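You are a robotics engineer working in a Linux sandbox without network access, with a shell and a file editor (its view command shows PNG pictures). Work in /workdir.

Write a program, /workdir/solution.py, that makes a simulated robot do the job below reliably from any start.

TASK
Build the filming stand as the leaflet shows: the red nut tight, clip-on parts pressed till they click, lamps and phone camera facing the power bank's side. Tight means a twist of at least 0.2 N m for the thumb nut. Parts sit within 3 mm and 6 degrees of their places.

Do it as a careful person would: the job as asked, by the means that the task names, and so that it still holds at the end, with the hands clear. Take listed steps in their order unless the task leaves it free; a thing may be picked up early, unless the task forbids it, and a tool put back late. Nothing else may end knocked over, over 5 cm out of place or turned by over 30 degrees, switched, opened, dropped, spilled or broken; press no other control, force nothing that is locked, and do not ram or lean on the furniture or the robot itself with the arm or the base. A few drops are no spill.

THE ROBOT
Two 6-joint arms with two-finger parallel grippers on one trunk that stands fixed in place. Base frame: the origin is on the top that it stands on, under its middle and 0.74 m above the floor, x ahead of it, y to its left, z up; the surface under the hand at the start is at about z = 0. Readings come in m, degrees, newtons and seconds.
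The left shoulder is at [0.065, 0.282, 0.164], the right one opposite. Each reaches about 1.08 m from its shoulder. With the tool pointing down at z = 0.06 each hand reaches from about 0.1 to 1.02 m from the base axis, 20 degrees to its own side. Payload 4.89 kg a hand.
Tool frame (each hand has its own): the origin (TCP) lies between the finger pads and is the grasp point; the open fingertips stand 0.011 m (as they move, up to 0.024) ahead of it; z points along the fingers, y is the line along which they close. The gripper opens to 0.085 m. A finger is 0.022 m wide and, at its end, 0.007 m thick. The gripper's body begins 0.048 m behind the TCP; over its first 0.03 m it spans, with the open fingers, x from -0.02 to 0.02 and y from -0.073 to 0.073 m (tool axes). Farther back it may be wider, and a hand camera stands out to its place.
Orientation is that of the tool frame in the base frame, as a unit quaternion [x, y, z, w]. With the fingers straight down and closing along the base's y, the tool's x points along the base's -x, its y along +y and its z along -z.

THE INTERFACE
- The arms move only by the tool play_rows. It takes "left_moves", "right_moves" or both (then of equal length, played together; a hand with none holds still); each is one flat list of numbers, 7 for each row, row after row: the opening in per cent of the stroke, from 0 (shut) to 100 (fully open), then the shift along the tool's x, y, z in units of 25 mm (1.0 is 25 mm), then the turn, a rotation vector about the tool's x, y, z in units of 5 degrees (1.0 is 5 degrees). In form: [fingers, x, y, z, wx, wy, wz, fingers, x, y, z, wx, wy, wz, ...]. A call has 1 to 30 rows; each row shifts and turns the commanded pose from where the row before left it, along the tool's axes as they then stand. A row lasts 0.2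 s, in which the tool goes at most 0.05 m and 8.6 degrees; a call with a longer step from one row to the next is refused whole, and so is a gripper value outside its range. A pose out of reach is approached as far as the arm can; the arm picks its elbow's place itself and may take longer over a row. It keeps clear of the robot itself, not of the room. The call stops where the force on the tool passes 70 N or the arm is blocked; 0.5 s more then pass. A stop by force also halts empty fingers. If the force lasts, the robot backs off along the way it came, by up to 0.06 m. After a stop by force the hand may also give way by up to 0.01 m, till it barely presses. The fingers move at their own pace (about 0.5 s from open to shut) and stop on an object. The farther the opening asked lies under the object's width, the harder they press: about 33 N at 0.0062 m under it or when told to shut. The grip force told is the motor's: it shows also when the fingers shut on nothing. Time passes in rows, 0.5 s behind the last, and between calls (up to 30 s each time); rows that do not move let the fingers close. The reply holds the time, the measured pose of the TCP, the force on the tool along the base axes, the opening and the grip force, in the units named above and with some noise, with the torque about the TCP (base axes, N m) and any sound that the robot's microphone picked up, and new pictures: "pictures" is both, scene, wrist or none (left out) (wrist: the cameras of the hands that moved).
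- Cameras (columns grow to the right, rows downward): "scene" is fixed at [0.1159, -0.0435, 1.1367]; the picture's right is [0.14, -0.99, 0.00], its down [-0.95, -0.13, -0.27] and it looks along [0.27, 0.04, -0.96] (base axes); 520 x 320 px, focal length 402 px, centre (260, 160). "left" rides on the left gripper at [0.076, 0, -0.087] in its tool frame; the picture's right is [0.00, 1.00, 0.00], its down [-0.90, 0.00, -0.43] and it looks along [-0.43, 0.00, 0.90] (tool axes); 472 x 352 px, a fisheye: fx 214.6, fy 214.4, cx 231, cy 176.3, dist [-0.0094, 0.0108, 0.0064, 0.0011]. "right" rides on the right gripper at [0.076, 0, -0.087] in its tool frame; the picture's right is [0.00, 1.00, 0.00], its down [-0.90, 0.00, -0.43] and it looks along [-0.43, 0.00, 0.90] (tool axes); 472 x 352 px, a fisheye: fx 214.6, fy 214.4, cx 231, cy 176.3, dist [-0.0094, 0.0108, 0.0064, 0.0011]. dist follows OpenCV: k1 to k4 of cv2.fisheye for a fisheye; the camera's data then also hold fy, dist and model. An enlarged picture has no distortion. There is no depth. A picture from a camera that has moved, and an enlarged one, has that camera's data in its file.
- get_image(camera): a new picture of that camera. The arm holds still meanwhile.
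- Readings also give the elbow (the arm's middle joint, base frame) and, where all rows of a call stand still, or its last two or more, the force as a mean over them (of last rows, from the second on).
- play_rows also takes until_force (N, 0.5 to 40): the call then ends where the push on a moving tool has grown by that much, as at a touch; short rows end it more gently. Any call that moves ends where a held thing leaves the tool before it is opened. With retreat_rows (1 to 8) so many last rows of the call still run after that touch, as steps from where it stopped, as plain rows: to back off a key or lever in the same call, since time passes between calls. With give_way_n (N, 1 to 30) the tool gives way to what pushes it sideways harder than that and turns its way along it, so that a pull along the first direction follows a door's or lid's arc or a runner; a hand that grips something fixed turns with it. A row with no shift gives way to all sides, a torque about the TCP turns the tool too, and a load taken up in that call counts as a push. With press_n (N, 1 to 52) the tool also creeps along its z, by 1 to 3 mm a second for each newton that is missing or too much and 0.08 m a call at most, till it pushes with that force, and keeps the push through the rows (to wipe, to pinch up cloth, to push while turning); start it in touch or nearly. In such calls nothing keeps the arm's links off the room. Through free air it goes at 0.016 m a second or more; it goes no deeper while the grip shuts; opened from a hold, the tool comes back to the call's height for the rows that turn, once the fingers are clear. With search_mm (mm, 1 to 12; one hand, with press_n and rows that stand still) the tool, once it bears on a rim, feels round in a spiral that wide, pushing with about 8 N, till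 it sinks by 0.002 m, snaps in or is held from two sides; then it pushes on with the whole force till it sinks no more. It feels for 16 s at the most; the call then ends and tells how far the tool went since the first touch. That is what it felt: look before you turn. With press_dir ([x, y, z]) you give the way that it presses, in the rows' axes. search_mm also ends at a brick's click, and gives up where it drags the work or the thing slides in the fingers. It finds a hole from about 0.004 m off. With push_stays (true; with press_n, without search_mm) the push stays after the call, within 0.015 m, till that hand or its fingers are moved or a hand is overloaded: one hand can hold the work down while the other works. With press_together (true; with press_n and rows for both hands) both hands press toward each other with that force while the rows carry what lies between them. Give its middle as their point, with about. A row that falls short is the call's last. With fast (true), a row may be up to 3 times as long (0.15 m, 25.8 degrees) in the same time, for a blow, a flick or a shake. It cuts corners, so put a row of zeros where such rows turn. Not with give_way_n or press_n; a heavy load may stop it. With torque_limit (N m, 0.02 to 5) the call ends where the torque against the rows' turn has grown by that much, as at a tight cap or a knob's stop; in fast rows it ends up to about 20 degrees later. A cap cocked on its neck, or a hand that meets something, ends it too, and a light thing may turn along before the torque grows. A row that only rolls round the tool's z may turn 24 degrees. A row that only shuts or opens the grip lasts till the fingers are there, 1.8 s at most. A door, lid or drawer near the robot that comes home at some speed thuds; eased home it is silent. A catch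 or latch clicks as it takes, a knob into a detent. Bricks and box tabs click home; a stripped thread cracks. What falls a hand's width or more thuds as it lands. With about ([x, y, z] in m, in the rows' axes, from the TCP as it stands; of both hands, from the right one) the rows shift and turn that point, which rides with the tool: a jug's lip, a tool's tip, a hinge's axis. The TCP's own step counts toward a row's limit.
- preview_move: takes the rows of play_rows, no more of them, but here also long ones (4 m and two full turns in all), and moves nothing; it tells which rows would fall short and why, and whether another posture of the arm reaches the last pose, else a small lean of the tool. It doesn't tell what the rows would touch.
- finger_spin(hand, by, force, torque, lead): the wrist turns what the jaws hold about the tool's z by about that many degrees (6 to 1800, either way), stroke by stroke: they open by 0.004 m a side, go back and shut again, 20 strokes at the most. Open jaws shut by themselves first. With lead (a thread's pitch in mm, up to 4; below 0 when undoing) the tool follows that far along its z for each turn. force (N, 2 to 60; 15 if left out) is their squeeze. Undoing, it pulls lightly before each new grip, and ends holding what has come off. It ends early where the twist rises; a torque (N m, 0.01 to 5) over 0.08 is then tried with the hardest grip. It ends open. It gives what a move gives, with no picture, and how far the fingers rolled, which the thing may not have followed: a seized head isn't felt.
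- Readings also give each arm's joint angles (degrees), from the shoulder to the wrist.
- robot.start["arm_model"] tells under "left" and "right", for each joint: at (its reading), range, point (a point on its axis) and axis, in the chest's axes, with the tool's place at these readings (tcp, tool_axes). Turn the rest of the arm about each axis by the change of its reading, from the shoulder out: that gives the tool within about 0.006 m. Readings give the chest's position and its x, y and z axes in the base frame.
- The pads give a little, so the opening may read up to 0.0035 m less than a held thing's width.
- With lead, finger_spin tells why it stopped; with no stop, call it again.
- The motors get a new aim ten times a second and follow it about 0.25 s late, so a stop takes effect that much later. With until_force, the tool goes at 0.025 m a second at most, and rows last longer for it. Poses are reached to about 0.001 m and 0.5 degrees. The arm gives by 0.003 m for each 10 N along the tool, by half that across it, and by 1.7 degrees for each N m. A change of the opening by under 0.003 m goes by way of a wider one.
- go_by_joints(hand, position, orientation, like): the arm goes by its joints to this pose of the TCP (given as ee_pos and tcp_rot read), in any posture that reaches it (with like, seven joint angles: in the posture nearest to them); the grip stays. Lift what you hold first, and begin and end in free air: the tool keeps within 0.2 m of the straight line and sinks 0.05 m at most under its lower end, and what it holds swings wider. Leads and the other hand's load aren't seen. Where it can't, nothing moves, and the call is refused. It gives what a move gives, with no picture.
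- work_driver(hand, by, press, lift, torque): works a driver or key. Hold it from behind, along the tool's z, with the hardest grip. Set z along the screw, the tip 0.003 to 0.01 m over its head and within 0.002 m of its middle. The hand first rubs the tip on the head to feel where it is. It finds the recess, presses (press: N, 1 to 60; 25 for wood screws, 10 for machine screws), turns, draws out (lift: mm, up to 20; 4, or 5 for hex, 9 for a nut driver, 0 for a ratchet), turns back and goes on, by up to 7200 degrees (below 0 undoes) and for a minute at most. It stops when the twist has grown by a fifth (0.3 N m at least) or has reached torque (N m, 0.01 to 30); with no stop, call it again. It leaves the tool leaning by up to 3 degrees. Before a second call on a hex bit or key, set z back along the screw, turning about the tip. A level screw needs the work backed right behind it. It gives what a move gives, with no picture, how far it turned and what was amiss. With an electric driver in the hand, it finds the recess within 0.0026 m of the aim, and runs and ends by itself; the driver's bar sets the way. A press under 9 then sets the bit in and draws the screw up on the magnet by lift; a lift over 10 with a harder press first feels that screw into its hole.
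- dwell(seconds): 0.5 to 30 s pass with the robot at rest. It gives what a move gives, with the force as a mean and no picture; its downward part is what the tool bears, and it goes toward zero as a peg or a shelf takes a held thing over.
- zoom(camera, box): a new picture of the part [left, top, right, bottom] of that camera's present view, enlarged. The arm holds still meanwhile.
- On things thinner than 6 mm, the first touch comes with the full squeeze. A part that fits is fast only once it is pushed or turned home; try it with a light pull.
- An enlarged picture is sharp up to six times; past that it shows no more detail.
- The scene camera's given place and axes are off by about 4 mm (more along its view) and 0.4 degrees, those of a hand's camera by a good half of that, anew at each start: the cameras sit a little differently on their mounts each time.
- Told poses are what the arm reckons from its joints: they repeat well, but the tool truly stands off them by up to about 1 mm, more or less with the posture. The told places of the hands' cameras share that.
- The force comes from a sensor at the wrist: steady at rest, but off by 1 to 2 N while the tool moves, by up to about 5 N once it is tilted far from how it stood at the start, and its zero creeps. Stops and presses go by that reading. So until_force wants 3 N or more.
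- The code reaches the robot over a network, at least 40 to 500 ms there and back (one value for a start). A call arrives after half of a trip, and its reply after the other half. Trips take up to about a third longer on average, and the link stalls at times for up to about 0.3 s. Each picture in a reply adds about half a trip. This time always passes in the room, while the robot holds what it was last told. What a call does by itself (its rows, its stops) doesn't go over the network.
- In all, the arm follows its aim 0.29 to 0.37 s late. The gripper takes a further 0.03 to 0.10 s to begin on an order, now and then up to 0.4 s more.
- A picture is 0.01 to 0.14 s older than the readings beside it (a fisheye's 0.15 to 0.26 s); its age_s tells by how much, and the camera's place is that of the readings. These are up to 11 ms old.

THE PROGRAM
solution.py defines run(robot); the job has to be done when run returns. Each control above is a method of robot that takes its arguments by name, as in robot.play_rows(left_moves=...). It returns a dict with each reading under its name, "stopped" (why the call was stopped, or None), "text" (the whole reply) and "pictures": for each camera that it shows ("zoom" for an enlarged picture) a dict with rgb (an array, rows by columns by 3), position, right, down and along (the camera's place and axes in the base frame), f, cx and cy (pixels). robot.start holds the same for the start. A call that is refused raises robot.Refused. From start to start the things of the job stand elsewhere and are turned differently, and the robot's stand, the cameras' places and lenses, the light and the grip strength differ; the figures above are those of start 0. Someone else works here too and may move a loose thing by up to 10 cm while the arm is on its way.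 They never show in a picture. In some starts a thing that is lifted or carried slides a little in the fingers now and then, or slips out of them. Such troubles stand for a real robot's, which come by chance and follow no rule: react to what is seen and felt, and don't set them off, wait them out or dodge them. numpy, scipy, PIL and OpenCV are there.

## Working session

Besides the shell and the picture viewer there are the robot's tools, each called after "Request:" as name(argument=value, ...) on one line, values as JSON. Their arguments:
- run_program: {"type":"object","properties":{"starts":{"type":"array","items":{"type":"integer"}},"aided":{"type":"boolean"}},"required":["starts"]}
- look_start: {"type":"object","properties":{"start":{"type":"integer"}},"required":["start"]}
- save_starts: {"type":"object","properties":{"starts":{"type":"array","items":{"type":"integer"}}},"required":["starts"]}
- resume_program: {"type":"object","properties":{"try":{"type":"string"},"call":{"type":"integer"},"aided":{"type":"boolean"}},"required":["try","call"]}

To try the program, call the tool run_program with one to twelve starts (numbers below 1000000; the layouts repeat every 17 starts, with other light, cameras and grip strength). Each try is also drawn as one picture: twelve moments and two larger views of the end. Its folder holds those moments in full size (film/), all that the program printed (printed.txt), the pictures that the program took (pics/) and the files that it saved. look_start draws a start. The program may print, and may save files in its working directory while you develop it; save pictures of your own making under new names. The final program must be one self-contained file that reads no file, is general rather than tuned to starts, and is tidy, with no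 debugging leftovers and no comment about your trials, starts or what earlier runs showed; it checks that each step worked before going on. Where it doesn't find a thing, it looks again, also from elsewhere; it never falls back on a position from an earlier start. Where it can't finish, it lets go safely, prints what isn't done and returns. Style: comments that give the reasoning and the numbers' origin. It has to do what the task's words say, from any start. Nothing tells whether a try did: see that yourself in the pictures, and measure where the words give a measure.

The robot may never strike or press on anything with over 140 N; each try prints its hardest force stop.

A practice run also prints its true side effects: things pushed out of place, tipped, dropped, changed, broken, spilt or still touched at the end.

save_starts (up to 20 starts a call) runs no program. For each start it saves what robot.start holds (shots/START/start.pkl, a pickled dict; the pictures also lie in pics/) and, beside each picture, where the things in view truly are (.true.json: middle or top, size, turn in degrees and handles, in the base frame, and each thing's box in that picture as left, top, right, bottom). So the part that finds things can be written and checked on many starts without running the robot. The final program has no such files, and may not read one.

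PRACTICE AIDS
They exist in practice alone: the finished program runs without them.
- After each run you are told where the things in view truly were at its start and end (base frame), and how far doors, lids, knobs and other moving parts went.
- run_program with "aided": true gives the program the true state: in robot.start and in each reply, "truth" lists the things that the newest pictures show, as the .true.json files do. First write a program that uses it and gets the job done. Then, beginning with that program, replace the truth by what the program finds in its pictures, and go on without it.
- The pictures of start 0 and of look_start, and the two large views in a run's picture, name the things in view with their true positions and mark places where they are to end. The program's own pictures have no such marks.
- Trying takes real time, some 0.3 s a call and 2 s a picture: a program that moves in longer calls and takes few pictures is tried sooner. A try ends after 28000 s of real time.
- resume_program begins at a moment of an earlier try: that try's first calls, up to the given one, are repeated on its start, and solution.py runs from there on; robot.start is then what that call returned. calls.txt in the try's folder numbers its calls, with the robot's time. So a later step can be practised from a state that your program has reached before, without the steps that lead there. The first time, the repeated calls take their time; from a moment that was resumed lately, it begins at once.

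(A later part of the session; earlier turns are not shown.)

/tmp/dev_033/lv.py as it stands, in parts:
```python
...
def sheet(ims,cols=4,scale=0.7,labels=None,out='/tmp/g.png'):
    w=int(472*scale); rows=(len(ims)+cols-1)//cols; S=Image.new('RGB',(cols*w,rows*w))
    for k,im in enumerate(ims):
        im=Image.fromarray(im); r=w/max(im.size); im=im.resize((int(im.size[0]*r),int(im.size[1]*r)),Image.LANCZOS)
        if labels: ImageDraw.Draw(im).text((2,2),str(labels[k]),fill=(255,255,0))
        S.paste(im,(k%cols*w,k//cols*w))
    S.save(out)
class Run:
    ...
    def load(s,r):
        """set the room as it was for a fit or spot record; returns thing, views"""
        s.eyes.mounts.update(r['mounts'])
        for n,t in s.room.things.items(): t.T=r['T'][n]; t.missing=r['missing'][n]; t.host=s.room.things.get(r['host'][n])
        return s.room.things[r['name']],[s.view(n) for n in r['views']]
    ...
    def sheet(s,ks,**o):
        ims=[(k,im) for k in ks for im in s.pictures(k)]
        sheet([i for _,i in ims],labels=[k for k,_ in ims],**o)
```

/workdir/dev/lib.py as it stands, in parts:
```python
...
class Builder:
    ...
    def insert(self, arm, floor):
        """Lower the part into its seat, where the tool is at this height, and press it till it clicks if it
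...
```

```bash
cd /workdir; cat dev/p5_parts.py | head -c 14000; cat dev/lv.py | head -c 5000
```

```text
# ----------------------------------------------------------------------------
# The kit. Sizes are in mm, measured in close-ups of the parts. Each part's frame
# has z up from its underside and its front (the power bank's side) towards -y.
# ----------------------------------------------------------------------------

def both_sides(x0, x1, *rest):
    return [box(-x1, -x0, *rest), box(x0, x1, *rest)]


SHAPES = {
    "foot": Shape([box(-85, 85, -68, 68, 0, 16, "dark", 1.0)]
                  + frame(0, 30, (16.7, 16.7), (10.6, 10.6), 16, 40, "dark")
                  + frame(0, -36, (51, 27), (47.1, 23.2), 16, 23, "dark"), spacing=2.5),
    "power bank": Shape([box(-46, 46, -22, 22, 0, 22, "yellow", 2.0), box(-29, 29, -3.5, 3.5, 21, 22.05, "label")]),
    "column": Shape([box(-18, 18, -18, 18, 106, 110, "metal", 0.4), box(-6.9, 6.9, -6.9, 6.9, 110, 117.5, "metal", 1.2),
                     disc(0, 0, 3.8, 117.5, 126.3, "pale"), disc(0, 0, 3.8, 126.3, 128, "pale", 2.7),
                     box(-10, 10, -10, 10, 0, 106, "pale", 0.8)]),
    "bar": Shape(both_sides(7.3, 150, -28, 28, 0, 8, "dark", 0.4)
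                 + [box(-7.3, 7.3, -28, 6.7, 0, 8, "dark", 0.4), box(-7.3, 7.3, 21.3, 28, 0, 8, "dark", 0.4),
                    box(-20, 20, -20, -14, 8, 18, "bright", 1.2), disc(60, 15, 4, 8, 19, "bright")]
                 + both_sides(114, 130, -2, 6, 8, 18, "bright", 1.2), spacing=2.0),
    "nut": Shape([disc(0, 0, 13.15, 0, 10.8, "red")], [bore(0, 0, 4.1, 10.8), bore(0, 0, 4.1, 0, -1)], 1.0),
    "cradle": Shape([box(-36, 36, -10, 10, 10, 15, "dark"), box(-36, 36, -10, -4.3, 15, 31, "dark"),
                     box(-36, 36, 4.3, 10, 15, 31, "dark")] + frame(0, 0, (36, 10), (20.3, 3.3), 0, 10, "dark")),
    "microphone": Shape([disc(0, 0, 12.8, 0, 12.6, "dark"), disc(0, 0, 7.85, 12.6, 56, "pale"),
                         disc(0, 0, 7.95, 56, 73, "dark"), disc(0, 0, 7.95, 73, 75, "dark", 6)], spacing=1.2),
    "lamp": Shape([box(-17, 17, -13, 13, 0, 12, "dark"), box(-27, 27, -13, 13, 12, 66, "dark"),
                   box(-27, 27, -20.6, -13, 12, 16.5, "dark"), box(-23, 23, -13.05, -12, 17, 63, "bright")]
                  + both_sides(23.7, 27, -17.2, -13, 16.5, 60.3, "dark")
                  + both_sides(19.1, 27, -20.6, -17.2, 16.5, 60.3, "dark")),
    "windshield": Shape([disc(0, 0, 16, 0, 26, "green")] + dome(16, 26, "green"), [bore(0, 0, 9, 0, -1)], 1.2),
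    "blue filter": Shape([box(-23, 23, -1.5, 1.5, 0, 68, "blue", 0.5)]),
    "orange filter": Shape([box(-23, 23, -1.5, 1.5, 0, 68, "orange", 0.5)]),
    "phone": Shape([box(-68, 68, -4, 4, 0, 66, "purple", 1.5), box(-63, 63, 3, 4.05, 5, 61, "glass"),
                    box(-55, -46, -4.05, -3, 46.5, 55.5, "glass"), box(-42, -33, -4.05, -3, 46.5, 55.5, "glass")]),
    "block": Shape([box(-120, 120, -50, 50, 0, 10, "wood")]
                   + frame(-35, 29, (75, 11), (68.7, 4.8), 10, 26, "wood")
                   + frame(-79.5, -31, (30.5, 8), (24, 2.3), 10, 26, "wood")
                   + frame(2.5, -31, (30.5, 8), (24, 2.3), 10, 26, "wood")
                   + frame(91.5, 0, (19, 19), (11, 11), 10, 28, "wood"), spacing=3.0),
    "bar rest": Shape(both_sides(84, 96, -35, 35, 0, 12, "wood") + [box(-84, 84, -6, 6, 0, 6, "wood")], spacing=2.0),
    # The leaflet leans; the two finished stands printed at its foot serve to find it.
    "leaflet": Shape([box(25, 179, 36, 62, -3, 0.3, "ink", 0), box(59, 145, 10, 74, -3, 0.3, "ink", 0),
                      box(-141, -60, 52, 72, -3, 0.05, "ink"), box(-125, -80, 15, 29, -3, 0.05, "ink"),
                      box(-210, 210, 0, 322, -3, 0, "pale"), box(-200, 200, 30, 310, -20, -3, "pale")], spacing=4.0),
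}

# How things stand at the start, where that isn't simply upright on the table. The block's
# floor is 10 mm up, and it has a socket for the column. The bar lies on its 12 mm high rest, or with one edge on it.
THIN = ("phone", "blue filter", "orange filter")  # these can't stand by themselves
RESTS = {"leaflet": [pose(turn=(55 * DEG, 0, 0))], **{name: [flat(0, 0, 0.01)] for name in THIN},
         "column": [np.eye(4), flat(0, 0, 0.01)],
         "bar": [flat(0, 0, 0.011)] + [pose((0, 0, 0.008), (roll * DEG, 0, 0)) for roll in (-15, 15)]}

# The leaflet's steps in order: the part, its host, its place on that, how deep the two engage,
# and whether it clips on. Bank and column are one step; the column would be in the hand's way.
# Left and right are as the leaflet shows them, from the power bank's side.
Step = collections.namedtuple("Step", "host place depth clips")
STEPS = {name: Step(host, np.array(place) * MM, depth * MM, clips) for name, host, place, depth, clips in (
    ("power bank", "foot", (0, -36, 16), 7, False),
    ("column", "foot", (0, 30, 16), 24, True),
    ("bar", "column", (0, -14, 110), 18, False),
    ("nut", "bar", (0, 14, 8), 10, False),
    ("cradle", "bar", (0, -17, 8), 10, True),
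    ("microphone", "bar", (60, 15, 8), 12, True),
    ("left lamp", "bar", (-122, 2, 8), 10, True),
    ("right lamp", "bar", (122, 2, 8), 10, True),
    ("windshield", "microphone", (0, 0, 51), 24, True),
    ("blue filter", "left lamp", (0, -15.1, 16.5), 50, False),
    ("orange filter", "right lamp", (0, -15.1, 16.5), 50, False),
    ("phone", "cradle", (0, 0, 15), 16, False))}
NAMES = ["leaflet", "foot", "block", "bar rest", *STEPS]

# The robot's middle post with its plate, and the pole that leans back from it
POST = [(Shape([disc(0, 0, 48, 0, 90, "dark"), box(-115, 75, -28, 28, 88, 112, "dark")]), np.eye(4)),
        (Shape([disc(0, 0, 18, 0, 950, "dark")]), pose((-0.004, 0, 0.1), (0, -13.2 * DEG, 0)))]

STROKE = 0.085


def fingertip(opening):
    """How far the fingertips stand ahead of the TCP: 11 mm when open, more as
    the 57.5 mm links, 37 mm out and 44 mm forward when open, swing in."""
    out = 0.037 - (STROKE - opening) / 2
    return 0.011 + np.sqrt(0.0575 ** 2 - out ** 2) - 0.044


@functools.cache
def gripper(width):
    """The gripper at an opening in whole mm (tool frame, from pictures by the
    other hand): its shape, and points on it to test for collisions."""
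    y, tip = width / 2, fingertip(width * MM) / MM
    finger = [(11, y, y + 7.5, tip - 37.5, tip), (8, y + 7.5, y + 13.5, tip - 38, tip - 6),
              (15, y + 1, y + 22, tip - 52, tip - 37.5), (12, y + 18, y + 33, tip - 60, tip - 42),
              (12, (y + 18 + 52) / 2, (y + 33 + 69) / 2, -72, tip - 56), (12, 42, 69, -92, -64),
              (20, (y + 7) / 2, max(y + 10, 21), -66, tip - 50)]
    fingers = [box(-x, x, *sorted((way * a, way * b)), z0, z1, "dark")
               for x, a, b, z0, z1 in finger for way in (-1, 1)]
    body = [box(-20, 20, -24, 24, -66, -48, "dark"), box(-20, 20, -42, 42, -97, -66, "dark"),
            disc(0, 0, 38, -165, -95, "dark"), box(-56, -30, -15, 15, -123, -82, "dark")]
    camera = [box(38, 70, -5, 5, -126, -100, "dark"), box(62, 100, -15, 15, -118, -82, "dark")]
    points = np.vstack([Shape(fingers[:4]).skin(0.005), Shape(fingers[4:] + body + camera).skin(0.014)])
    return Shape(fingers + body), points


def kind_of(name):
    return "lamp" if name.endswith("lamp") else name


@functools.cache
def assembly(base, *names):
    """The shape of a thing with these parts mounted on it, in the leaflet's order."""
    if not names:
        return SHAPES[kind_of(base)]
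    places, solids = {base: np.zeros(3)}, []
    for name in names:
        places[name] = places[STEPS[name].host] + STEPS[name].place
    for name, place in places.items():
        solids += [dict(s, lo=s["lo"] + place, hi=s["hi"] + place) for s in SHAPES[kind_of(name)].solids]
    return Shape(solids, spacing=2.0)


class Thing:
    """Something on the table, if wanted as one with these parts on it. T is where it was last
    seen or put, missing whether it has to be looked for, host the thing that it is mounted on."""

    def __init__(self, name, *mounted):
        self.name, self.kind = name, kind_of(name)
        self.shape = assembly(name, *mounted)
        self.skin = self.shape.skin(0.006)
        self.T = self.host = None
        self.missing = True
        self.misses = []  # for each grip on it that failed, its width and how steep the fingers stood

    @property
    def points(self):
        return apply(self.T, self.skin)

    @property
    def centre(self):
        return apply(self.T, self.shape.centre)


"""Offline access to a run's records: R=Run('runs/022_start1'); R.view(n), R.fit(k), R.sheet(ks)"""
import sys,pickle,glob; sys.path.insert(0,'/workdir/dev')
from lib import *
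import lib as L, fake, grid
from PIL import Image, ImageDraw
def diff(A,B,axes=None):
    R=(A if axes is None else axes)[:3,:3]
    return f"{np.round(R.T@(B[:3,3]-A[:3,3])/MM,1)} {np.round(R.T@A[:3,:3]@turn_of(inv(A)@B)/DEG,1)}"
def overlay(view,items,others=()):
    im=(255*(view.rgb/255.)**0.6).astype('uint8')
    for shape,T in items:
        t=Trace(view,shape,T,others,0.001)
        for p,o in zip(t.pixels,t.outline):
            x,y=np.rint(p).astype(int); im[y:y+2,x:x+2]=(255,0,0) if o else (0,200,255)
    return im
def sheet(ims,cols=4,scale=0.7,labels=None,out='/tmp/g.png'):
    w=int(472*scale); rows=(len(ims)+cols-1)//cols; S=Image.new('RGB',(cols*w,rows*w))
    for k,im in enumerate(ims):
        im=Image.fromarray(im); r=w/max(im.size); im=im.resize((int(im.size[0]*r),int(im.size[1]*r)),Image.LANCZOS)
        if labels: ImageDraw.Draw(im).text((2,2),str(labels[k]),fill=(255,255,0))
        S.paste(im,(k%cols*w,k//cols*w))
    S.save(out)
class Run:
    def __init__(s,d):
        d=d if '/' in d else glob.glob(f'/workdir/runs/{d}')[0]
        s.d=d; s.recs=[]; f=open(d+'/rec.pkl','rb')
        while True:
            try: s.recs.append(pickle.load(f))
            except Exception: break
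        s.of=lambda kind:[r for r in s.recs if r['kind']==kind]
        s.start=s.of('start')[-1]['start']; robot=fake.Fake(0,L); robot.start=s.start
        s.room=Room(robot); s.scout=Scout(s.room); s.eyes=s.scout.eyes; s.views={r['n']:r for r in s.of('view')}; s.fits=s.of('fit'); s.spots=s.of('spot'); s.cache={}
        files=sorted(glob.glob(d+'/pics/*_zoom.png'),key=lambda p:int(p.split('/')[-1].split('_')[0]))
        s.files=dict(zip(sorted(s.views),files[len(files)-len(s.views):] if len(files)>len(s.views)+1 else files))
    def view(s,n):
        v=s.views[n]; T=v.get('told',v.get('T'))
        for h,a in s.room.arms.items(): a.read(v['arms'][h])
        if n not in s.cache:
            rgb=np.array(Image.open(s.files[n]).convert('RGB'))
            w=s.cache[n]=View(dict(rgb=rgb,position=T[:3,3],right=T[:3,0],down=T[:3,1],along=T[:3,2],f=v['f'],cx=v['centre'][0]+.5,cy=v['centre'][1]+.5),v['T'] if 'T' in v else T@s.eyes.mounts[v['camera']],s.eyes.screens()); w.camera=v['camera']; w.n=n; w.truth=v['truth']
        return s.cache[n]
    def load(s,r):
        """set the room as it was for a fit or spot record; returns thing, views"""
        s.eyes.mounts.update(r['mounts'])
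        for n,t in s.room.things.items(): t.T=r['T'][n]; t.missing=r['missing'][n]; t.host=s.room.things.get(r['host'][n])
        return s.room.things[r['name']],[s.view(n) for n in r['views']]
    def pictures(s,k):
        r=s.fits[k]; th,views=s.load(r)
        return [overlay(v,[(th.shape,r['after'])],s.room.around(th)) for v in views]
    def sheet(s,ks,**o):
        ims=[(k,im) for k in ks for im in s.pictures(k)]
        sheet([i for _,i in ims],labels=[k for k,_ in ims],**o)
```

```bash
cd /workdir; export OMP_NUM_THREADS=1 OPENBLAS_NUM_THREADS=1; grep -n -i "phone" runs/033_start122/log.txt | cut -c1-220 | head -70
```

```text
1:DROPS ['power bank', 'left lamp', 'phone']
207:== microphone call 409 1251s clicks 2
208:  look173 microphone: [-1.3, -0.9, 0.1] [0.0, 0.0, 0.0] score 0.80 sup 0.75 seen 0.94 f1410
209:  look174 microphone: [-1.2, -0.9, 0.0] [0.0, 0.0, 0.0] score 0.80 sup 0.75 seen 0.94 f1410
210:  look175 microphone: [-1.2, -0.9, -0.0] [0.0, 0.0, 0.0] score 0.80 sup 0.75 seen 0.94 f1410
211:  look176 microphone: [-1.3, -0.9, 0.1] [0.0, 0.0, 0.0] score 0.80 sup 0.75 seen 0.94 f1410
212:  look177 microphone: [2.2, -0.7, -0.0] [0.0, 0.0, 0.0] score 0.36 sup 0.22 seen 0.97 f1410
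213:  look178 microphone: [-1.3, -0.9, 0.1] [0.0, 0.0, 0.0] score 0.80 sup 0.75 seen 0.94 f1410
214:  look179 microphone: [-1.2, -0.9, 0.0] [0.0, 0.0, 0.0] score 0.80 sup 0.75 seen 0.94 f1410
215:  look180 microphone: [-1.2, -0.9, 0.0] [0.0, 0.0, 0.0] score 0.80 sup 0.75 seen 0.94 f1410
216:  look181 microphone: [-1.3, -0.9, 0.1] [0.0, 0.0, 0.0] score 0.80 sup 0.75 seen 0.94 f1410
217:  look182 microphone: [-1.4, -5.7, 75.0] [180.0, -0.0, -0.0] score 0.26 sup 0.17 seen 0.93 f1410
218:  look183 microphone: [-7.2, -0.4, 75.0] [-0.0, 180.0, -0.0] score 0.24 sup 0.13 seen 0.85 f1410
219:  look184 microphone: [-1.3, -0.9, 0.1] [0.0, 0.0, 180.0] score 0.80 sup 0.74 seen 0.94 f1410
220:  picked microphone right tilt 0/0 firm #424 w16.1 F[0.0, -0.4, -0.7]
221:  look185 microphone held: True [0.1, -0.0, -0.6] [0.0, 0.0, -0.0] score 0.72 sup 0.75 seen 0.64 fit 2/10
242:  look204 microphone: [-0.4, 0.3, 0.4] [0.2, 0.2, -0.0] score 0.75 sup 0.73 seen 0.87 f1390
358:  look303 microphone: [-0.0, -0.0, 0.0] [0.0, 0.0, 0.0] score 0.68 sup 0.65 seen 0.48 f1388
441:== phone call 787 2165s clicks 6
442:  look378 phone: [1.8, -0.7, 0.1] [0.0, 0.0, 0.3] score 0.93 sup 0.57 seen 1.00 f563
443:  look379 phone: [0.1, -0.7, 0.0] [0.0, 0.0, 0.3] score 0.89 sup 0.02 seen 0.92 f563
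444:  look380 phone: [1.9, -0.7, 0.1] [0.0, 0.0, 0.3] score 0.93 sup 0.76 seen 1.00 f563
445:  look381 phone: [-2.0, -0.7, 0.0] [0.0, 0.0, 0.3] score 0.85 sup 0.01 seen 0.69 f563
446:  look382 phone: [4.1, -0.6, 0.0] [0.0, 0.0, 0.3] score 0.90 sup 0.65 seen 1.00 f563
447:  look383 phone: [-4.0, -0.7, 0.0] [0.0, 0.0, 0.3] score 0.84 sup 0.01 seen 0.69 f563
448:  look384 phone: [0.1, -0.7, 0.0] [0.0, 0.0, 0.3] score 0.89 sup 0.02 seen 0.93 f563
449:  look385 phone: [0.1, -0.7, 0.0] [0.0, 0.0, 0.3] score 0.89 sup 0.02 seen 0.92 f563
450:  look386 phone: [1.9, -0.7, 0.1] [0.0, 0.0, 0.3] score 0.93 sup 0.71 seen 1.00 f563
451:  look387 phone: [1.9, -0.7, 66.1] [180.0, 0.5, 0.0] score 0.93 sup 0.77 seen 1.00 f563
452:  look388 phone: [1.9, -0.7, 66.1] [-0.5, 180.0, 0.0] score 0.93 sup 0.77 seen 1.00 f563
453:  look389 phone: [1.9, -0.7, 0.1] [0.0, 0.0, -179.7] score 0.93 sup 0.77 seen 1.00 f563
454:  picked phone left tilt 0/0 firm #803 w8.0 F[0.2, -0.0, -0.2]
455:DROP phone from [0.41, 0.15, 0.145] 10/24
457:!! Trying again: the phone slipped out of the fingers.
458:   truth phone [([0.399, 0.108, 0.01], -157.0, 'tilt', 79, [0.0, 0.02])] noted [0.41, 0.15, 0.145]
459:  spot phone [[0.03, 0.05], [0.57, 0.42]] 3v True [0.399, 0.108, 0.011] yaw 23 lean 102 truth [([0.399, 0.108, 0.01], -157.0, 'tilt', 79, [0.0, 0.02])]
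460:  spot phone [[-0.04, -0.03], [0.59, 0.38]] 6v True [0.399, 0.108, 0.01] yaw 23 lean 101 truth [([0.399, 0.108, 0.01], -157.0, 'tilt', 79, [0.0, 0.02])]
461:  look390 phone: [-1.6, -0.5, 1.6] [-0.3, 0.6, 2.6] score 0.81 sup 0.75 seen 1.00 f583
462:  look391 phone: [-0.3, -1.6, -0.0] [-0.2, 0.1, -0.5] score 0.79 sup 0.72 seen 1.00 f583
463:  look392 phone: [-1.4, -0.6, 1.5] [-0.2, 0.6, 2.1] score 0.79 sup 0.72 seen 1.00 f583
464:  look393 phone: [-0.7, -1.4, -0.0] [-0.1, 0.3, 0.4] score 0.78 sup 0.71 seen 1.00 f583
465:  look394 phone: [0.3, -1.8, 0.9] [-0.7, 0.7, -2.5] score 0.69 sup 0.62 seen 1.00 f583
466:  look395 phone: [-1.7, -0.5, 1.6] [-0.3, 0.6, 2.8] score 0.81 sup 0.75 seen 1.00 f583
467:  look396 phone: [-0.3, -1.6, -0.0] [-0.2, 0.1, -0.5] score 0.79 sup 0.72 seen 1.00 f583
468:  look397 phone: [-1.6, -0.5, 1.6] [-0.3, 0.6, 2.5] score 0.81 sup 0.75 seen 1.00 f583
469:  look398 phone: [-1.0, -1.3, -0.1] [-0.3, 0.4, 1.3] score 0.76 sup 0.67 seen 1.00 f583
470:  look399 phone: [-0.6, -1.0, 65.9] [179.7, 2.0, -0.6] score 0.76 sup 0.67 seen 1.00 f583
471:  look400 phone: [-0.6, -1.0, 65.9] [2.0, -179.6, 0.4] score 0.76 sup 0.67 seen 1.00 f583
472:  look401 phone: [-1.0, -1.3, -0.1] [-0.6, -0.4, -178.7] score 0.76 sup 0.67 seen 1.00 f583
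473:!! Trying again: the phone stands otherwise than was planned for.
474:  look402 phone: [1.5, -1.8, -1.6] [0.2, -0.5, -0.6] score 0.90 sup 0.86 seen 0.97 f611
475:  look403 phone: [2.6, -2.2, -1.6] [0.2, -0.4, -1.3] score 0.90 sup 0.72 seen 0.97 f611
476:  look404 phone: [2.6, -2.2, -1.6] [0.2, -0.4, -1.3] score 0.90 sup 0.71 seen 0.97 f611
477:  look405 phone: [0.7, -1.4, -1.4] [0.0, -0.6, 0.0] score 0.73 sup 0.52 seen 0.97 f611
478:  look406 phone: [2.7, -2.2, -1.6] [0.3, -0.4, -1.3] score 0.89 sup 0.69 seen 0.97 f611
479:  look407 phone: [0.8, -1.4, -1.4] [0.0, -0.6, -0.0] score 0.76 sup 0.60 seen 0.97 f611
480:  look408 phone: [2.6, -2.2, -1.6] [0.2, -0.4, -1.3] score 0.90 sup 0.72 seen 0.97 f611
481:  look409 phone: [1.2, 1.4, -0.5] [0.3, -0.6, -2.8] score 0.74 sup 0.60 seen 0.97 f611
482:  look410 phone: [1.5, -1.9, -1.6] [0.3, -0.5, -0.5] score 0.90 sup 0.85 seen 0.97 f611
483:  look411 phone: [1.0, -2.2, 64.4] [-179.7, 0.7, -0.7] score 0.90 sup 0.85 seen 0.97 f611
484:  look412 phone: [1.0, -2.2, 64.4] [0.7, 179.5, 0.4] score 0.90 sup 0.85 seen 0.97 f611
485:  look413 phone: [1.5, -1.9, -1.6] [-0.7, -0.4, 179.5] score 0.90 sup 0.85 seen 0.97 f611
486:!! Trying again: the phone stands otherwise than was planned for.
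487:  look414 phone: [0.6, -0.6, -0.1] [0.3, 0.3, -0.1] score 0.93 sup 0.91 seen 0.97 f643
488:  look415 phone: [0.6, -0.6, -0.1] [0.3, 0.3, -0.1] score 0.93 sup 0.91 seen 0.97 f643
489:  look416 phone: [0.6, -0.6, -0.1] [0.3, 0.3, -0.1] score 0.93 sup 0.91 seen 0.97 f643
490:  look417 phone: [0.5, -0.6, -0.1] [0.3, 0.3, -0.1] score 0.93 sup 0.91 seen 0.97 f643
491:  look418 phone: [0.6, -0.6, -0.1] [0.3, 0.3, -0.1] score 0.93 sup 0.91 seen 0.97 f643
492:  look419 phone: [-1.5, 0.1, 0.1] [-0.1, -0.1, 1.4] score 0.64 sup 0.31 seen 0.97 f643
493:  look420 phone: [0.6, -0.6, -0.1] [0.3, 0.3, -0.1] score 0.93 sup 0.91 seen 0.97 f643
```

```bash
cd /workdir; cat dev/p3_view.py | head -c 20000
```

```text
# ----------------------------------------------------------------------------
# Pictures, and fitting a shape's edges to them
# ----------------------------------------------------------------------------

def camera_pose(picture):
    axes = np.array([picture["right"], picture["down"], picture["along"]]).T
    return pose(picture["position"], Rotation.from_matrix(axes).as_rotvec())


class View:
    """One enlarged (hence undistorted) picture with its camera."""

    def __init__(self, picture, T, screens):
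        self.rgb, self.T, self.eye = picture["rgb"], T, T[:3, 3]
        self.f = picture["f"]
        self.centre = np.array([picture["cx"], picture["cy"]]) - 0.5
        self.size = np.array(self.rgb.shape[1::-1])
        # (shape, pose) pairs of the robot that may stand in the way
        self.screens, self.known = screens, {}
        # The gamma lifts the creases of the near-black parts out of the grain.
        self.soft = cv2.GaussianBlur((self.rgb.astype(np.float32) / 255) ** 0.6, (0, 0), 0.8)

    def project(self, points):
        local = apply(inv(self.T), points)
        return local[..., :2] / np.maximum(local[..., 2:], 1e-3) * self.f + self.centre

    def inside(self, pixels, border=2):
        return ((pixels > border) & (pixels < self.size - 1 - border)).all(-1)

    def shows(self, centres, reach):
        """Whether things of this reach about these centres are at least partly in the picture."""
        depth = (centres - self.eye) @ self.T[:3, 2]
        border = -0.7 * reach * self.f / np.maximum(depth, 0.05)[..., None]
        return self.inside(self.project(centres), border) & (depth > 0.03)

    def blocked(self, points, others=()):
        """Which points the robot or the other things hide."""
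        return hidden(self.eye, points, self.screens + list(others), 1.0 * MM)

    def rays(self):
        """For every third pixel, the point at a depth of 1 m."""
        columns, rows = np.meshgrid(*[np.arange(1, n, 3) for n in self.size])
        return apply(self.T, np.dstack([(np.dstack([columns, rows]) - self.centre) / self.f, np.ones(rows.shape)]))

    def depths(self, things, margin):
        """For each of the rays, the depth at which it meets any of these things, grown by the margin."""
        depths = np.full(self.rays.shape[:2], np.inf, np.float32)
        for shape, T in things:
            key = shape, T.tobytes(), margin
                near = in_line(self.eye, self.rays, shape, T, margin)
                hits = shape.first_hit(apply(inv(T), self.eye), apply(inv(T), self.rays[near]), -margin)
                self.known[key] = near, hits[0]
            near, depth = self.known[key]
            depths[near] = np.minimum(depths[near], depth)
        return depths

    def enlarged(self, coarse):
        return np.repeat(np.repeat(np.pad(coarse, (0, 1), "edge"), 3, 0), 3, 1)[:self.size[1], :self.size[0]]

    def backdrop(self, others):
        """A picture of the depth beyond which the robot or these things hide all; 0 round its rim."""
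        depths = np.minimum(self.depths(self.screens, 4 * MM), self.depths(others, 0.0))
        return np.pad(self.enlarged(depths)[1:-1, 1:-1], 1)

    def open_table(self, others=()):
        """A picture that is True where the table is seen, away from the robot and these things."""
        rays = self.rays - self.eye
        x, y, _ = (self.eye + rays * self.eye[2] / np.maximum(-rays[..., 2:], 0.05)).transpose(2, 0, 1)
        free = np.isinf(self.depths(self.screens + list(others), 4 * MM))
        return self.enlarged(free & (x > -0.02) & (x < 0.85) & (abs(y) < 0.63))

    def creases(self):
        """For each direction, a picture of how surely (0 to 255) a sharp edge runs that way near a pixel."""
        down, right = np.gradient(self.soft, axis=(0, 1))
        steepest, maps = np.sqrt((down ** 2 + right ** 2).sum(2)), []
        sharp = np.maximum(steepest - cv2.blur(steepest, (7, 7)), 0)
        for angle in np.arange(BINS) * np.pi / BINS:
            across = np.linalg.norm(down * np.cos(angle) - right * np.sin(angle), axis=2) / (steepest + 1e-9)
            merit = cv2.GaussianBlur((sharp / (sharp + FAIR_EDGE / 2) * across ** 4).astype(np.float32), (0, 0), 1)
            maps.append(cv2.GaussianBlur(cv2.dilate(merit, np.ones((3, 3))), (0, 0), 1))
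        return (255 * np.minimum(2 * np.array(maps), 1)).astype(np.uint8)

    def tints(self):
        """For each tint, a picture of how surely (0 to 255) a pixel has it.

        Exposure and colour cast change from picture to picture, so colours are
        taken relative to the pale table, the brighter half of what is seen of it."""
        rgb = cv2.GaussianBlur(self.rgb.astype(np.float32), (0, 0), 0.8)
        free = self.open_table()
        table = (rgb[free] if free.mean() > 0.05 else rgb.reshape(-1, 3))[::7]
        table = np.median(table[table.min(1) >= np.median(table.min(1))], axis=0)
        level = np.log(rgb / (table + 1) + 0.06)
        red, green, blue = level.transpose(2, 0, 1)
        chroma = (red - blue) + 1j * (2 * green - red - blue)
        strength = np.abs(chroma)
        # Shadows reach down to 0.6 of the table's brightness, the dark parts up to 0.45.
        dim = ramp(level.max(2), -0.45, -0.72)
        tints = {name: ramp(strength, *span)
                 * ramp(np.abs(np.angle(chroma / np.exp(1j * hue * DEG))) / DEG, 2 * wide, wide)
                 for name, (hue, wide, span) in HUES.items()}
        tints["dark"] = dim * ramp(strength, 0.38, 0.22)
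        tints["ink"] = np.maximum(dim, ramp(strength, 0.15, 0.3))
        tints.update({name: 1 - tints[other] for name, other in LACKS.items()})
        # Bare metal mirrors the table; only its fine edges give it away.
        slope = np.hypot(*np.gradient(self.soft.mean(2)))
        slope = ramp(slope - cv2.blur(slope, (9, 9)), 0.001, 0.005)
        slope[cv2.dilate(cv2.erode(tints["ink"], np.ones((5, 5))), np.ones((11, 11))) > 0.6] = 0
        tints["metal"] = ramp(cv2.GaussianBlur(slope, (0, 0), 0.005 * self.f / self.eye[2]), 0, 0.2)
        return {name: (255 * value).astype(np.uint8) for name, value in tints.items()}


# Hue (degrees), its spread, and the strengths over which a colour comes to count,
# in the plane of log(R/B) and log(G^2/RB)
HUES = {"red": (-37, 12, (0.35, 0.7)), "orange": (11, 7, (0.7, 0.95)), "wood": (7, 10, (0.22, 0.38)),
        "yellow": (33, 8, (0.35, 0.65)), "green": (95, 20, (0.25, 0.5)), "blue": (188, 15, (0.12, 0.25)),
        "purple": (252, 18, (0.18, 0.36))}
# Greys look lighter or darker as they mirror the lights; each is told only by its lack of another tint.
LACKS = {"pale": "ink", "bright": "dark", "glass": "purple", "label": "yellow"}


def ramp(value, none, full):
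    return np.clip((value - none) / (full - none), 0, 1)


def in_line(eye, points, shape, T, margin):
    """Which of the lines from the eye through the points pass near a shape."""
    to = apply(T, shape.centre) - eye
    return to @ to - (unit(points - eye) @ to) ** 2 < (shape.reach + 2 * margin) ** 2


def hidden(eye, points, things, margin):
    """Which points lie behind any of these (shape, pose) pairs, grown by the margin."""
    behind = np.zeros(len(points), bool)
    for shape, T in things:
        near = ~behind & in_line(eye, points, shape, T, margin)
        if near.any():
            behind[near] = shape.hides(apply(inv(T), eye), apply(inv(T), points[near]), -margin)
    return behind


def sample(image, pixels):
    """Bilinear values of an image at an array of pixel places."""
    flat_pixels = np.clip(pixels.reshape(-1, 2), -10, 4000).astype(np.float32)
    count = len(flat_pixels)
    padded = np.zeros((count // 512 + 1, 512, 2), np.float32)
    padded.reshape(-1, 2)[:count] = flat_pixels
    values = cv2.remap(image, padded, None, cv2.INTER_LINEAR, borderMode=cv2.BORDER_REPLICATE)
    return values.reshape(-1, *image.shape[2:])[:count].reshape(*pixels.shape[:-1], *image.shape[2:])


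class Trace:
    """A shape's visible edge points in one view, and how strong an edge the
    picture shows at each distance across them."""

    def __init__(self, view, shape, T, others, span):
        self.view = view
        local, tangent, outline = shape.edges(apply(inv(T), view.eye))
        points = apply(T, local)
        pixels = view.project(points)
        along = view.project(points + MM * tangent @ T[:3, :3].T) - pixels
        self.scale = view.f / np.linalg.norm(apply(T, shape.centre) - view.eye)  # pixels per m
        length = np.linalg.norm(along, axis=1) / (self.scale * MM)
        keep = view.inside(pixels) & (length > 0.3)
        keep[keep] = ~view.blocked(points[keep], others)
        self.points, self.pixels = points[keep], pixels[keep]
        self.outline = outline[keep]
        along = unit(along[keep])
        self.normal = along[:, ::-1] * (1, -1)
        # Foreshortened edges and creases say less than outlines seen square on.
        self.weight = np.minimum(length[keep], 1) * np.where(self.outline, 1.0, 0.5)
        self.radius = int(np.clip(span * self.scale, 3, 90)) + 1
        across = np.arange(-self.radius - 1, self.radius + 2)[None, :, None] * self.normal[:, None]
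        run = min(2.0, 0.6 * MM * self.scale)
        profile = sum(sample(view.soft, (self.pixels + k * run * along)[:, None] + across)
                      for k in (-1, 0, 1)) / 3
        self.slope = np.linalg.norm(profile[:, 2:] - profile[:, :-2], axis=2) / 2

    def pull(self, motions):
        """Pixels across each edge for a unit of each motion (6-vectors: shift, turn about the origin)."""
        columns = [self.view.project(self.points + 1e-4 * (m[:3] + np.cross(m[3:], self.points))) - self.pixels
                   for m in motions]
        return np.stack([(c * self.normal).sum(1) / 1e-4 for c in columns], axis=1)

    def merit(self):
        """0 to 1 at each distance: a clear edge counts no more than a fair one, and
        only near the crest of its slope, so that a soft shadow counts little."""
        floor = np.median(self.slope, axis=1, keepdims=True) if self.radius > 8 else 0.0
        crest = cv2.dilate(self.slope, np.ones((1, 5), np.uint8))
        rise = np.maximum(self.slope - floor, 0)
        return rise / (rise + FAIR_EDGE) * (self.slope / (crest + 1e-9)) ** 2

    def nearest(self, width):
        """The distance to the most likely edge about each point, and its merit."""
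        s = self.slope
        crest = np.zeros(s.shape, bool)
        crest[:, 1:-1] = (s[:, 1:-1] >= s[:, :-2]) & (s[:, 1:-1] > s[:, 2:])
        offsets = np.arange(-self.radius, self.radius + 1)
        k = np.clip((crest * np.sqrt(s) * np.exp(-0.5 * (offsets / width) ** 2)).argmax(1), 1, len(offsets) - 2)
        rows = np.arange(len(s))
        a, b, c = s[rows, k - 1], s[rows, k], s[rows, k + 1]
        shift = np.clip(0.5 * (a - c) / np.minimum(a - 2 * b + c, -1e-9), -0.5, 0.5)
        return offsets[k] + shift, crest[rows, k] * b ** 2 / (b ** 2 + FAIR_EDGE ** 2)


# The grain's slope is about 0.004 of full scale a pixel, a faint crease's 0.015.
FAIR_EDGE = 0.012


def freedoms(axes, **spans):
    """Motions along (x, y, z) and about (rx, ry, rz) the axes of a pose, each
    with how far it is searched."""
    motions = []
    for name in spans:
        axis = axes[:3, "xyz".index(name[-1])]
        motions.append([*axis, 0, 0, 0] if len(name) == 1 else [*np.cross(axes[:3, 3], axis), *axis])
    return np.array(motions), np.array(list(spans.values()), float)


def nudge(T, motion, pivot):
    """T after a motion, taken as a true turn about the pivot."""
    shift = motion[:3] + np.cross(motion[3:], pivot)
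    return pose(pivot + shift, motion[3:]) @ pose(-pivot) @ T


class Fit:
    """The pose at which a shape's edges lie on those of the pictures.

    The first three freedoms are searched on a grid, then all are refined by
    robust least squares. score is the share of the outline that lies on an edge;
    support the same for just those edges that fix the first or else the second
    freedom (a bar that is off lengthwise still has its long edges right); seen
    the share of the shape's edge points that were in plain view; merit the mean of the first two."""

    def __init__(self, shape, T, views, free, others=(), searched=3):
        self.shape, self.T, self.views, self.others = shape, T, views, others
        self.motions, self.spans = free
        self.gone = np.zeros(len(self.spans))
        corners = apply(T, list(itertools.product(*zip(shape.low, shape.high))))
        # How far a unit of each motion moves the shape's farthest corner
        self.lever = np.array([np.linalg.norm(m[:3] + np.cross(m[3:], corners), axis=1).max()
                               for m in self.motions])
        self.score = self.support = self.seen = 0.0
        self.traces = []
        spans = self.spans[:searched]
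        while (spans * self.lever[:searched]).max(initial=0) > 1.2 * MM:
            spans = self._search(spans)
        for width in (1.2, 0.8, 0.5, 0.4):
            self._refine(width * MM)
        self.merit = (self.score + self.support) / 2

    def _trace(self, span):
        traces = [Trace(view, self.shape, self.T, self.others, span) for view in self.views]
        self.traces = [t for t in traces if len(t.points) > 5]
        return self.traces

    def _step(self, amounts):
        self.gone += amounts
        self.T = nudge(self.T, amounts @ self.motions, apply(self.T, self.shape.centre))

    def _search(self, spans):
        count = len(spans)
        lengths = spans * self.lever[:count]
        cell = max(lengths.max() / 7, 0.4 * MM)
        axes = [np.linspace(-s, s, 2 * int(np.ceil(n / cell)) + 1) for s, n in zip(spans, lengths)]
        grid = np.stack(np.meshgrid(*axes), -1).reshape(-1, count)
        total = -0.02 * (((grid + self.gone[:count]) / self.spans[:count]) ** 2).mean(1)
        traces = self._trace(np.linalg.norm(lengths))
        for trace in traces:
            blur = max(0.6 * cell * trace.scale, 0.7)
            merit = cv2.dilate(trace.merit(), np.ones((1, 2 * int(blur * 0.7) + 1), np.uint8))
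            merit = cv2.GaussianBlur(merit, (2 * int(2 * blur) + 1, 1), 0.6 * blur)
            rows = np.arange(0, len(merit), len(merit) // 250 + 1)
            at = np.rint(grid @ trace.pull(self.motions[:count])[rows].T).astype(int) + trace.radius
            hits = merit[rows, np.clip(at, 0, 2 * trace.radius)]
            total += hits @ trace.weight[rows] / trace.weight[rows].sum() / len(traces)
        self._step(np.pad(grid[total.argmax()], (0, len(self.spans) - count)))
        return np.minimum(spans, 2.0 * cell / self.lever[:count])

    def _refine(self, width):
        # The spans serve as a weak prior, which holds what the pictures can't tell.
        stiff = np.diag(1 / self.spans ** 2)
        rows, gaps, weights, widths = [], [], [], []
        for trace in self._trace(3 * width):
            tolerance = max(width * trace.scale, 0.9)
            trace.gap, trace.sure = trace.nearest(tolerance)
            rows.append(trace.pull(self.motions) / trace.scale)
            gaps.append(trace.gap / trace.scale)
            weights.append(trace.sure * trace.weight)
            widths.append(np.full(len(trace.gap), tolerance / trace.scale))
        if not rows:
            self.score = self.support = self.seen = 0.0
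            return
        J, gap, weight, width = (np.concatenate(c) for c in (rows, gaps, weights, widths))
        step = np.zeros(len(self.spans))
        for _ in range(4):
            # Neighbouring points share their errors, so each counts as good to 3 widths only.
            w = weight / (1 + ((gap - J @ step) / width) ** 2) ** 2 / (3 * width) ** 2
            normal = J.T @ (w[:, None] * J) + stiff
            step = np.linalg.solve(normal, J.T @ (w * gap) - stiff @ self.gone)
        self._step(step)
        full = np.concatenate([t.weight for t in self.traces])
        on_edge = weight * np.exp(-0.5 * ((gap - J @ step) / width) ** 2)
        self.score = float(on_edge.sum() / full.sum())
        self.support = float((on_edge @ J[:, :2] ** 2 / (full @ J[:, :2] ** 2)).min())
        self.seen = max(len(t.points) / len(self.shape.edges(apply(inv(self.T), t.view.eye))[0])
                        for t in self.traces)
```

```bash
cd /workdir; export OMP_NUM_THREADS=1 OPENBLAS_NUM_THREADS=1; sed -n 494,530p runs/033_start122/log.txt | cut -c1-200; cat > /tmp/a.py <<'E'
import sys; sys.path.insert(0,'/workdir/dev')
from lv import *
R=Run('033_start122')
ims=[];labs=[]
sp=[s for s in R.spots if s['name']=='phone'][-1]
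th,views=R.load(sp)
for v in views:
    ims.append((255*(v.rgb/255.)**0.6).astype('uint8')); labs.append('spot %d'%v.n)
for k,r in enumerate(R.fits):
    if r['name']=='phone' and k in (390,402,414,426,427,428,429):
        th,vs=R.load(r)
        for v in vs: ims.append((255*(v.rgb/255.)**0.6).astype('uint8')); labs.append('%d v%d'%(k,v.n))
sheet(ims,labels=labs)
E
timeout 200 python3 /tmp/a.py 2>&1 | tail -5
```

```text
  look421 phone: [0.6, -0.6, -0.1] [0.3, 0.2, -0.1] score 0.93 sup 0.91 seen 0.97 f643
  look422 phone: [0.6, -0.7, -0.1] [0.3, 0.3, -0.1] score 0.93 sup 0.91 seen 0.97 f643
  look423 phone: [0.9, -1.1, 65.9] [-179.7, 0.1, 0.4] score 0.93 sup 0.91 seen 0.97 f643
  look424 phone: [0.9, -1.1, 65.9] [-0.1, -179.7, -0.5] score 0.93 sup 0.91 seen 0.97 f643
  look425 phone: [0.6, -0.7, -0.1] [0.4, -0.5, 179.9] score 0.93 sup 0.91 seen 0.97 f643
  picked phone left tilt 90/11 pinch #869 w66.1 F[0.7, -0.6, 0.1]
  look426 phone held: True [0.1, 0.1, -2.0] [-0.0, 0.1, 0.0] score 0.84 sup 0.85 seen 0.68 fit 1/10
  hand over... 872
  look427 phone held: True [0.1, 0.1, -0.2] [0.0, 0.0, 0.0] score 0.83 sup 0.87 seen 0.68 fit 2/10
  picked phone right tilt 15/49 firm #894 w8.0 F[1.1, 4.5, -1.1]
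  handed True 899
  look428 bar+: [0.2, 0.6, -0.1] [-0.1, -0.5, -0.2] score 0.80 sup 0.79 seen 0.55 f1215
  look429 bar+: [0.2, 0.6, -0.1] [-0.1, -0.5, -0.2] score 0.80 sup 0.79 seen 0.55 f1215
  look430 bar+: [0.2, 0.6, -0.1] [-0.1, -0.5, -0.2] score 0.80 sup 0.79 seen 0.55 f1215
  look431 bar+: [0.1, 0.6, -0.1] [-0.1, -0.6, -0.2] score 0.80 sup 0.79 seen 0.55 f1215
  look432 bar+: [0.2, 0.6, -0.2] [-0.1, -0.4, -0.1] score 0.79 sup 0.78 seen 0.55 f1215
  look433 bar+: [0.1, 0.6, -0.1] [-0.1, -0.6, -0.2] score 0.80 sup 0.78 seen 0.55 f1215
  look434 bar+: [0.2, 0.6, -0.2] [-0.1, -0.5, -0.2] score 0.80 sup 0.79 seen 0.55 f1215
  look435 bar+: [0.2, 0.6, -0.1] [-0.1, -0.6, -0.2] score 0.80 sup 0.80 seen 0.55 f1215
  look436 bar+: [0.2, 0.6, -0.1] [-0.1, -0.6, -0.2] score 0.80 sup 0.79 seen 0.55 f1215
  look437 cradle: [0.0, 0.0, -0.0] [0.0, -0.0, 0.0] score 0.83 sup 0.82 seen 0.70 f1215
  inserted: left -1.2 off [-0.1, -2.1, -0.9] [-0.3, 0.0, 0.0]
  look438 bar+: [-0.0, -0.1, 0.1] [0.2, 0.1, 0.0] score 0.81 sup 0.54 seen 0.43 f522
  look439 bar+: [-0.0, -0.1, 0.0] [0.2, 0.1, 0.0] score 0.81 sup 0.54 seen 0.43 f522
  look440 bar+: [0.1, -0.1, 0.2] [0.2, 0.1, 0.1] score 0.81 sup 0.57 seen 0.43 f522
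  look441 bar+: [-0.1, -0.1, -0.1] [0.2, -0.2, 0.0] score 0.81 sup 0.52 seen 0.44 f522
  look442 bar+: [0.2, -0.1, 0.3] [0.2, 0.2, 0.1] score 0.81 sup 0.55 seen 0.43 f522
  look443 bar+: [-0.2, -0.1, -0.0] [0.2, -0.4, 0.0] score 0.80 sup 0.50 seen 0.44 f522
  look444 bar+: [-0.0, -0.1, 0.0] [0.2, 0.1, 0.1] score 0.81 sup 0.53 seen 0.43 f522
  look445 bar+: [-0.0, -0.1, 0.1] [0.2, 0.0, 0.0] score 0.81 sup 0.54 seen 0.43 f522
  look446 bar+: [-0.0, -0.1, 0.1] [0.2, 0.1, 0.0] score 0.81 sup 0.54 seen 0.43 f522
  look447 phone: [-0.1, -0.0, 0.4] [0.0, 0.1, -0.1] score 0.87 sup 0.04 seen 1.00 f522
!! The stand is built.
END 943 2614s clicks 6
VERDICT ['left lamp 4.1mm yaw -2 tilt 0', 'blue filter 4.5mm yaw -2 tilt 0', 'orange filter 4.1mm yaw -2 tilt 0', 'phone 4.0mm yaw 178 tilt 180']
```

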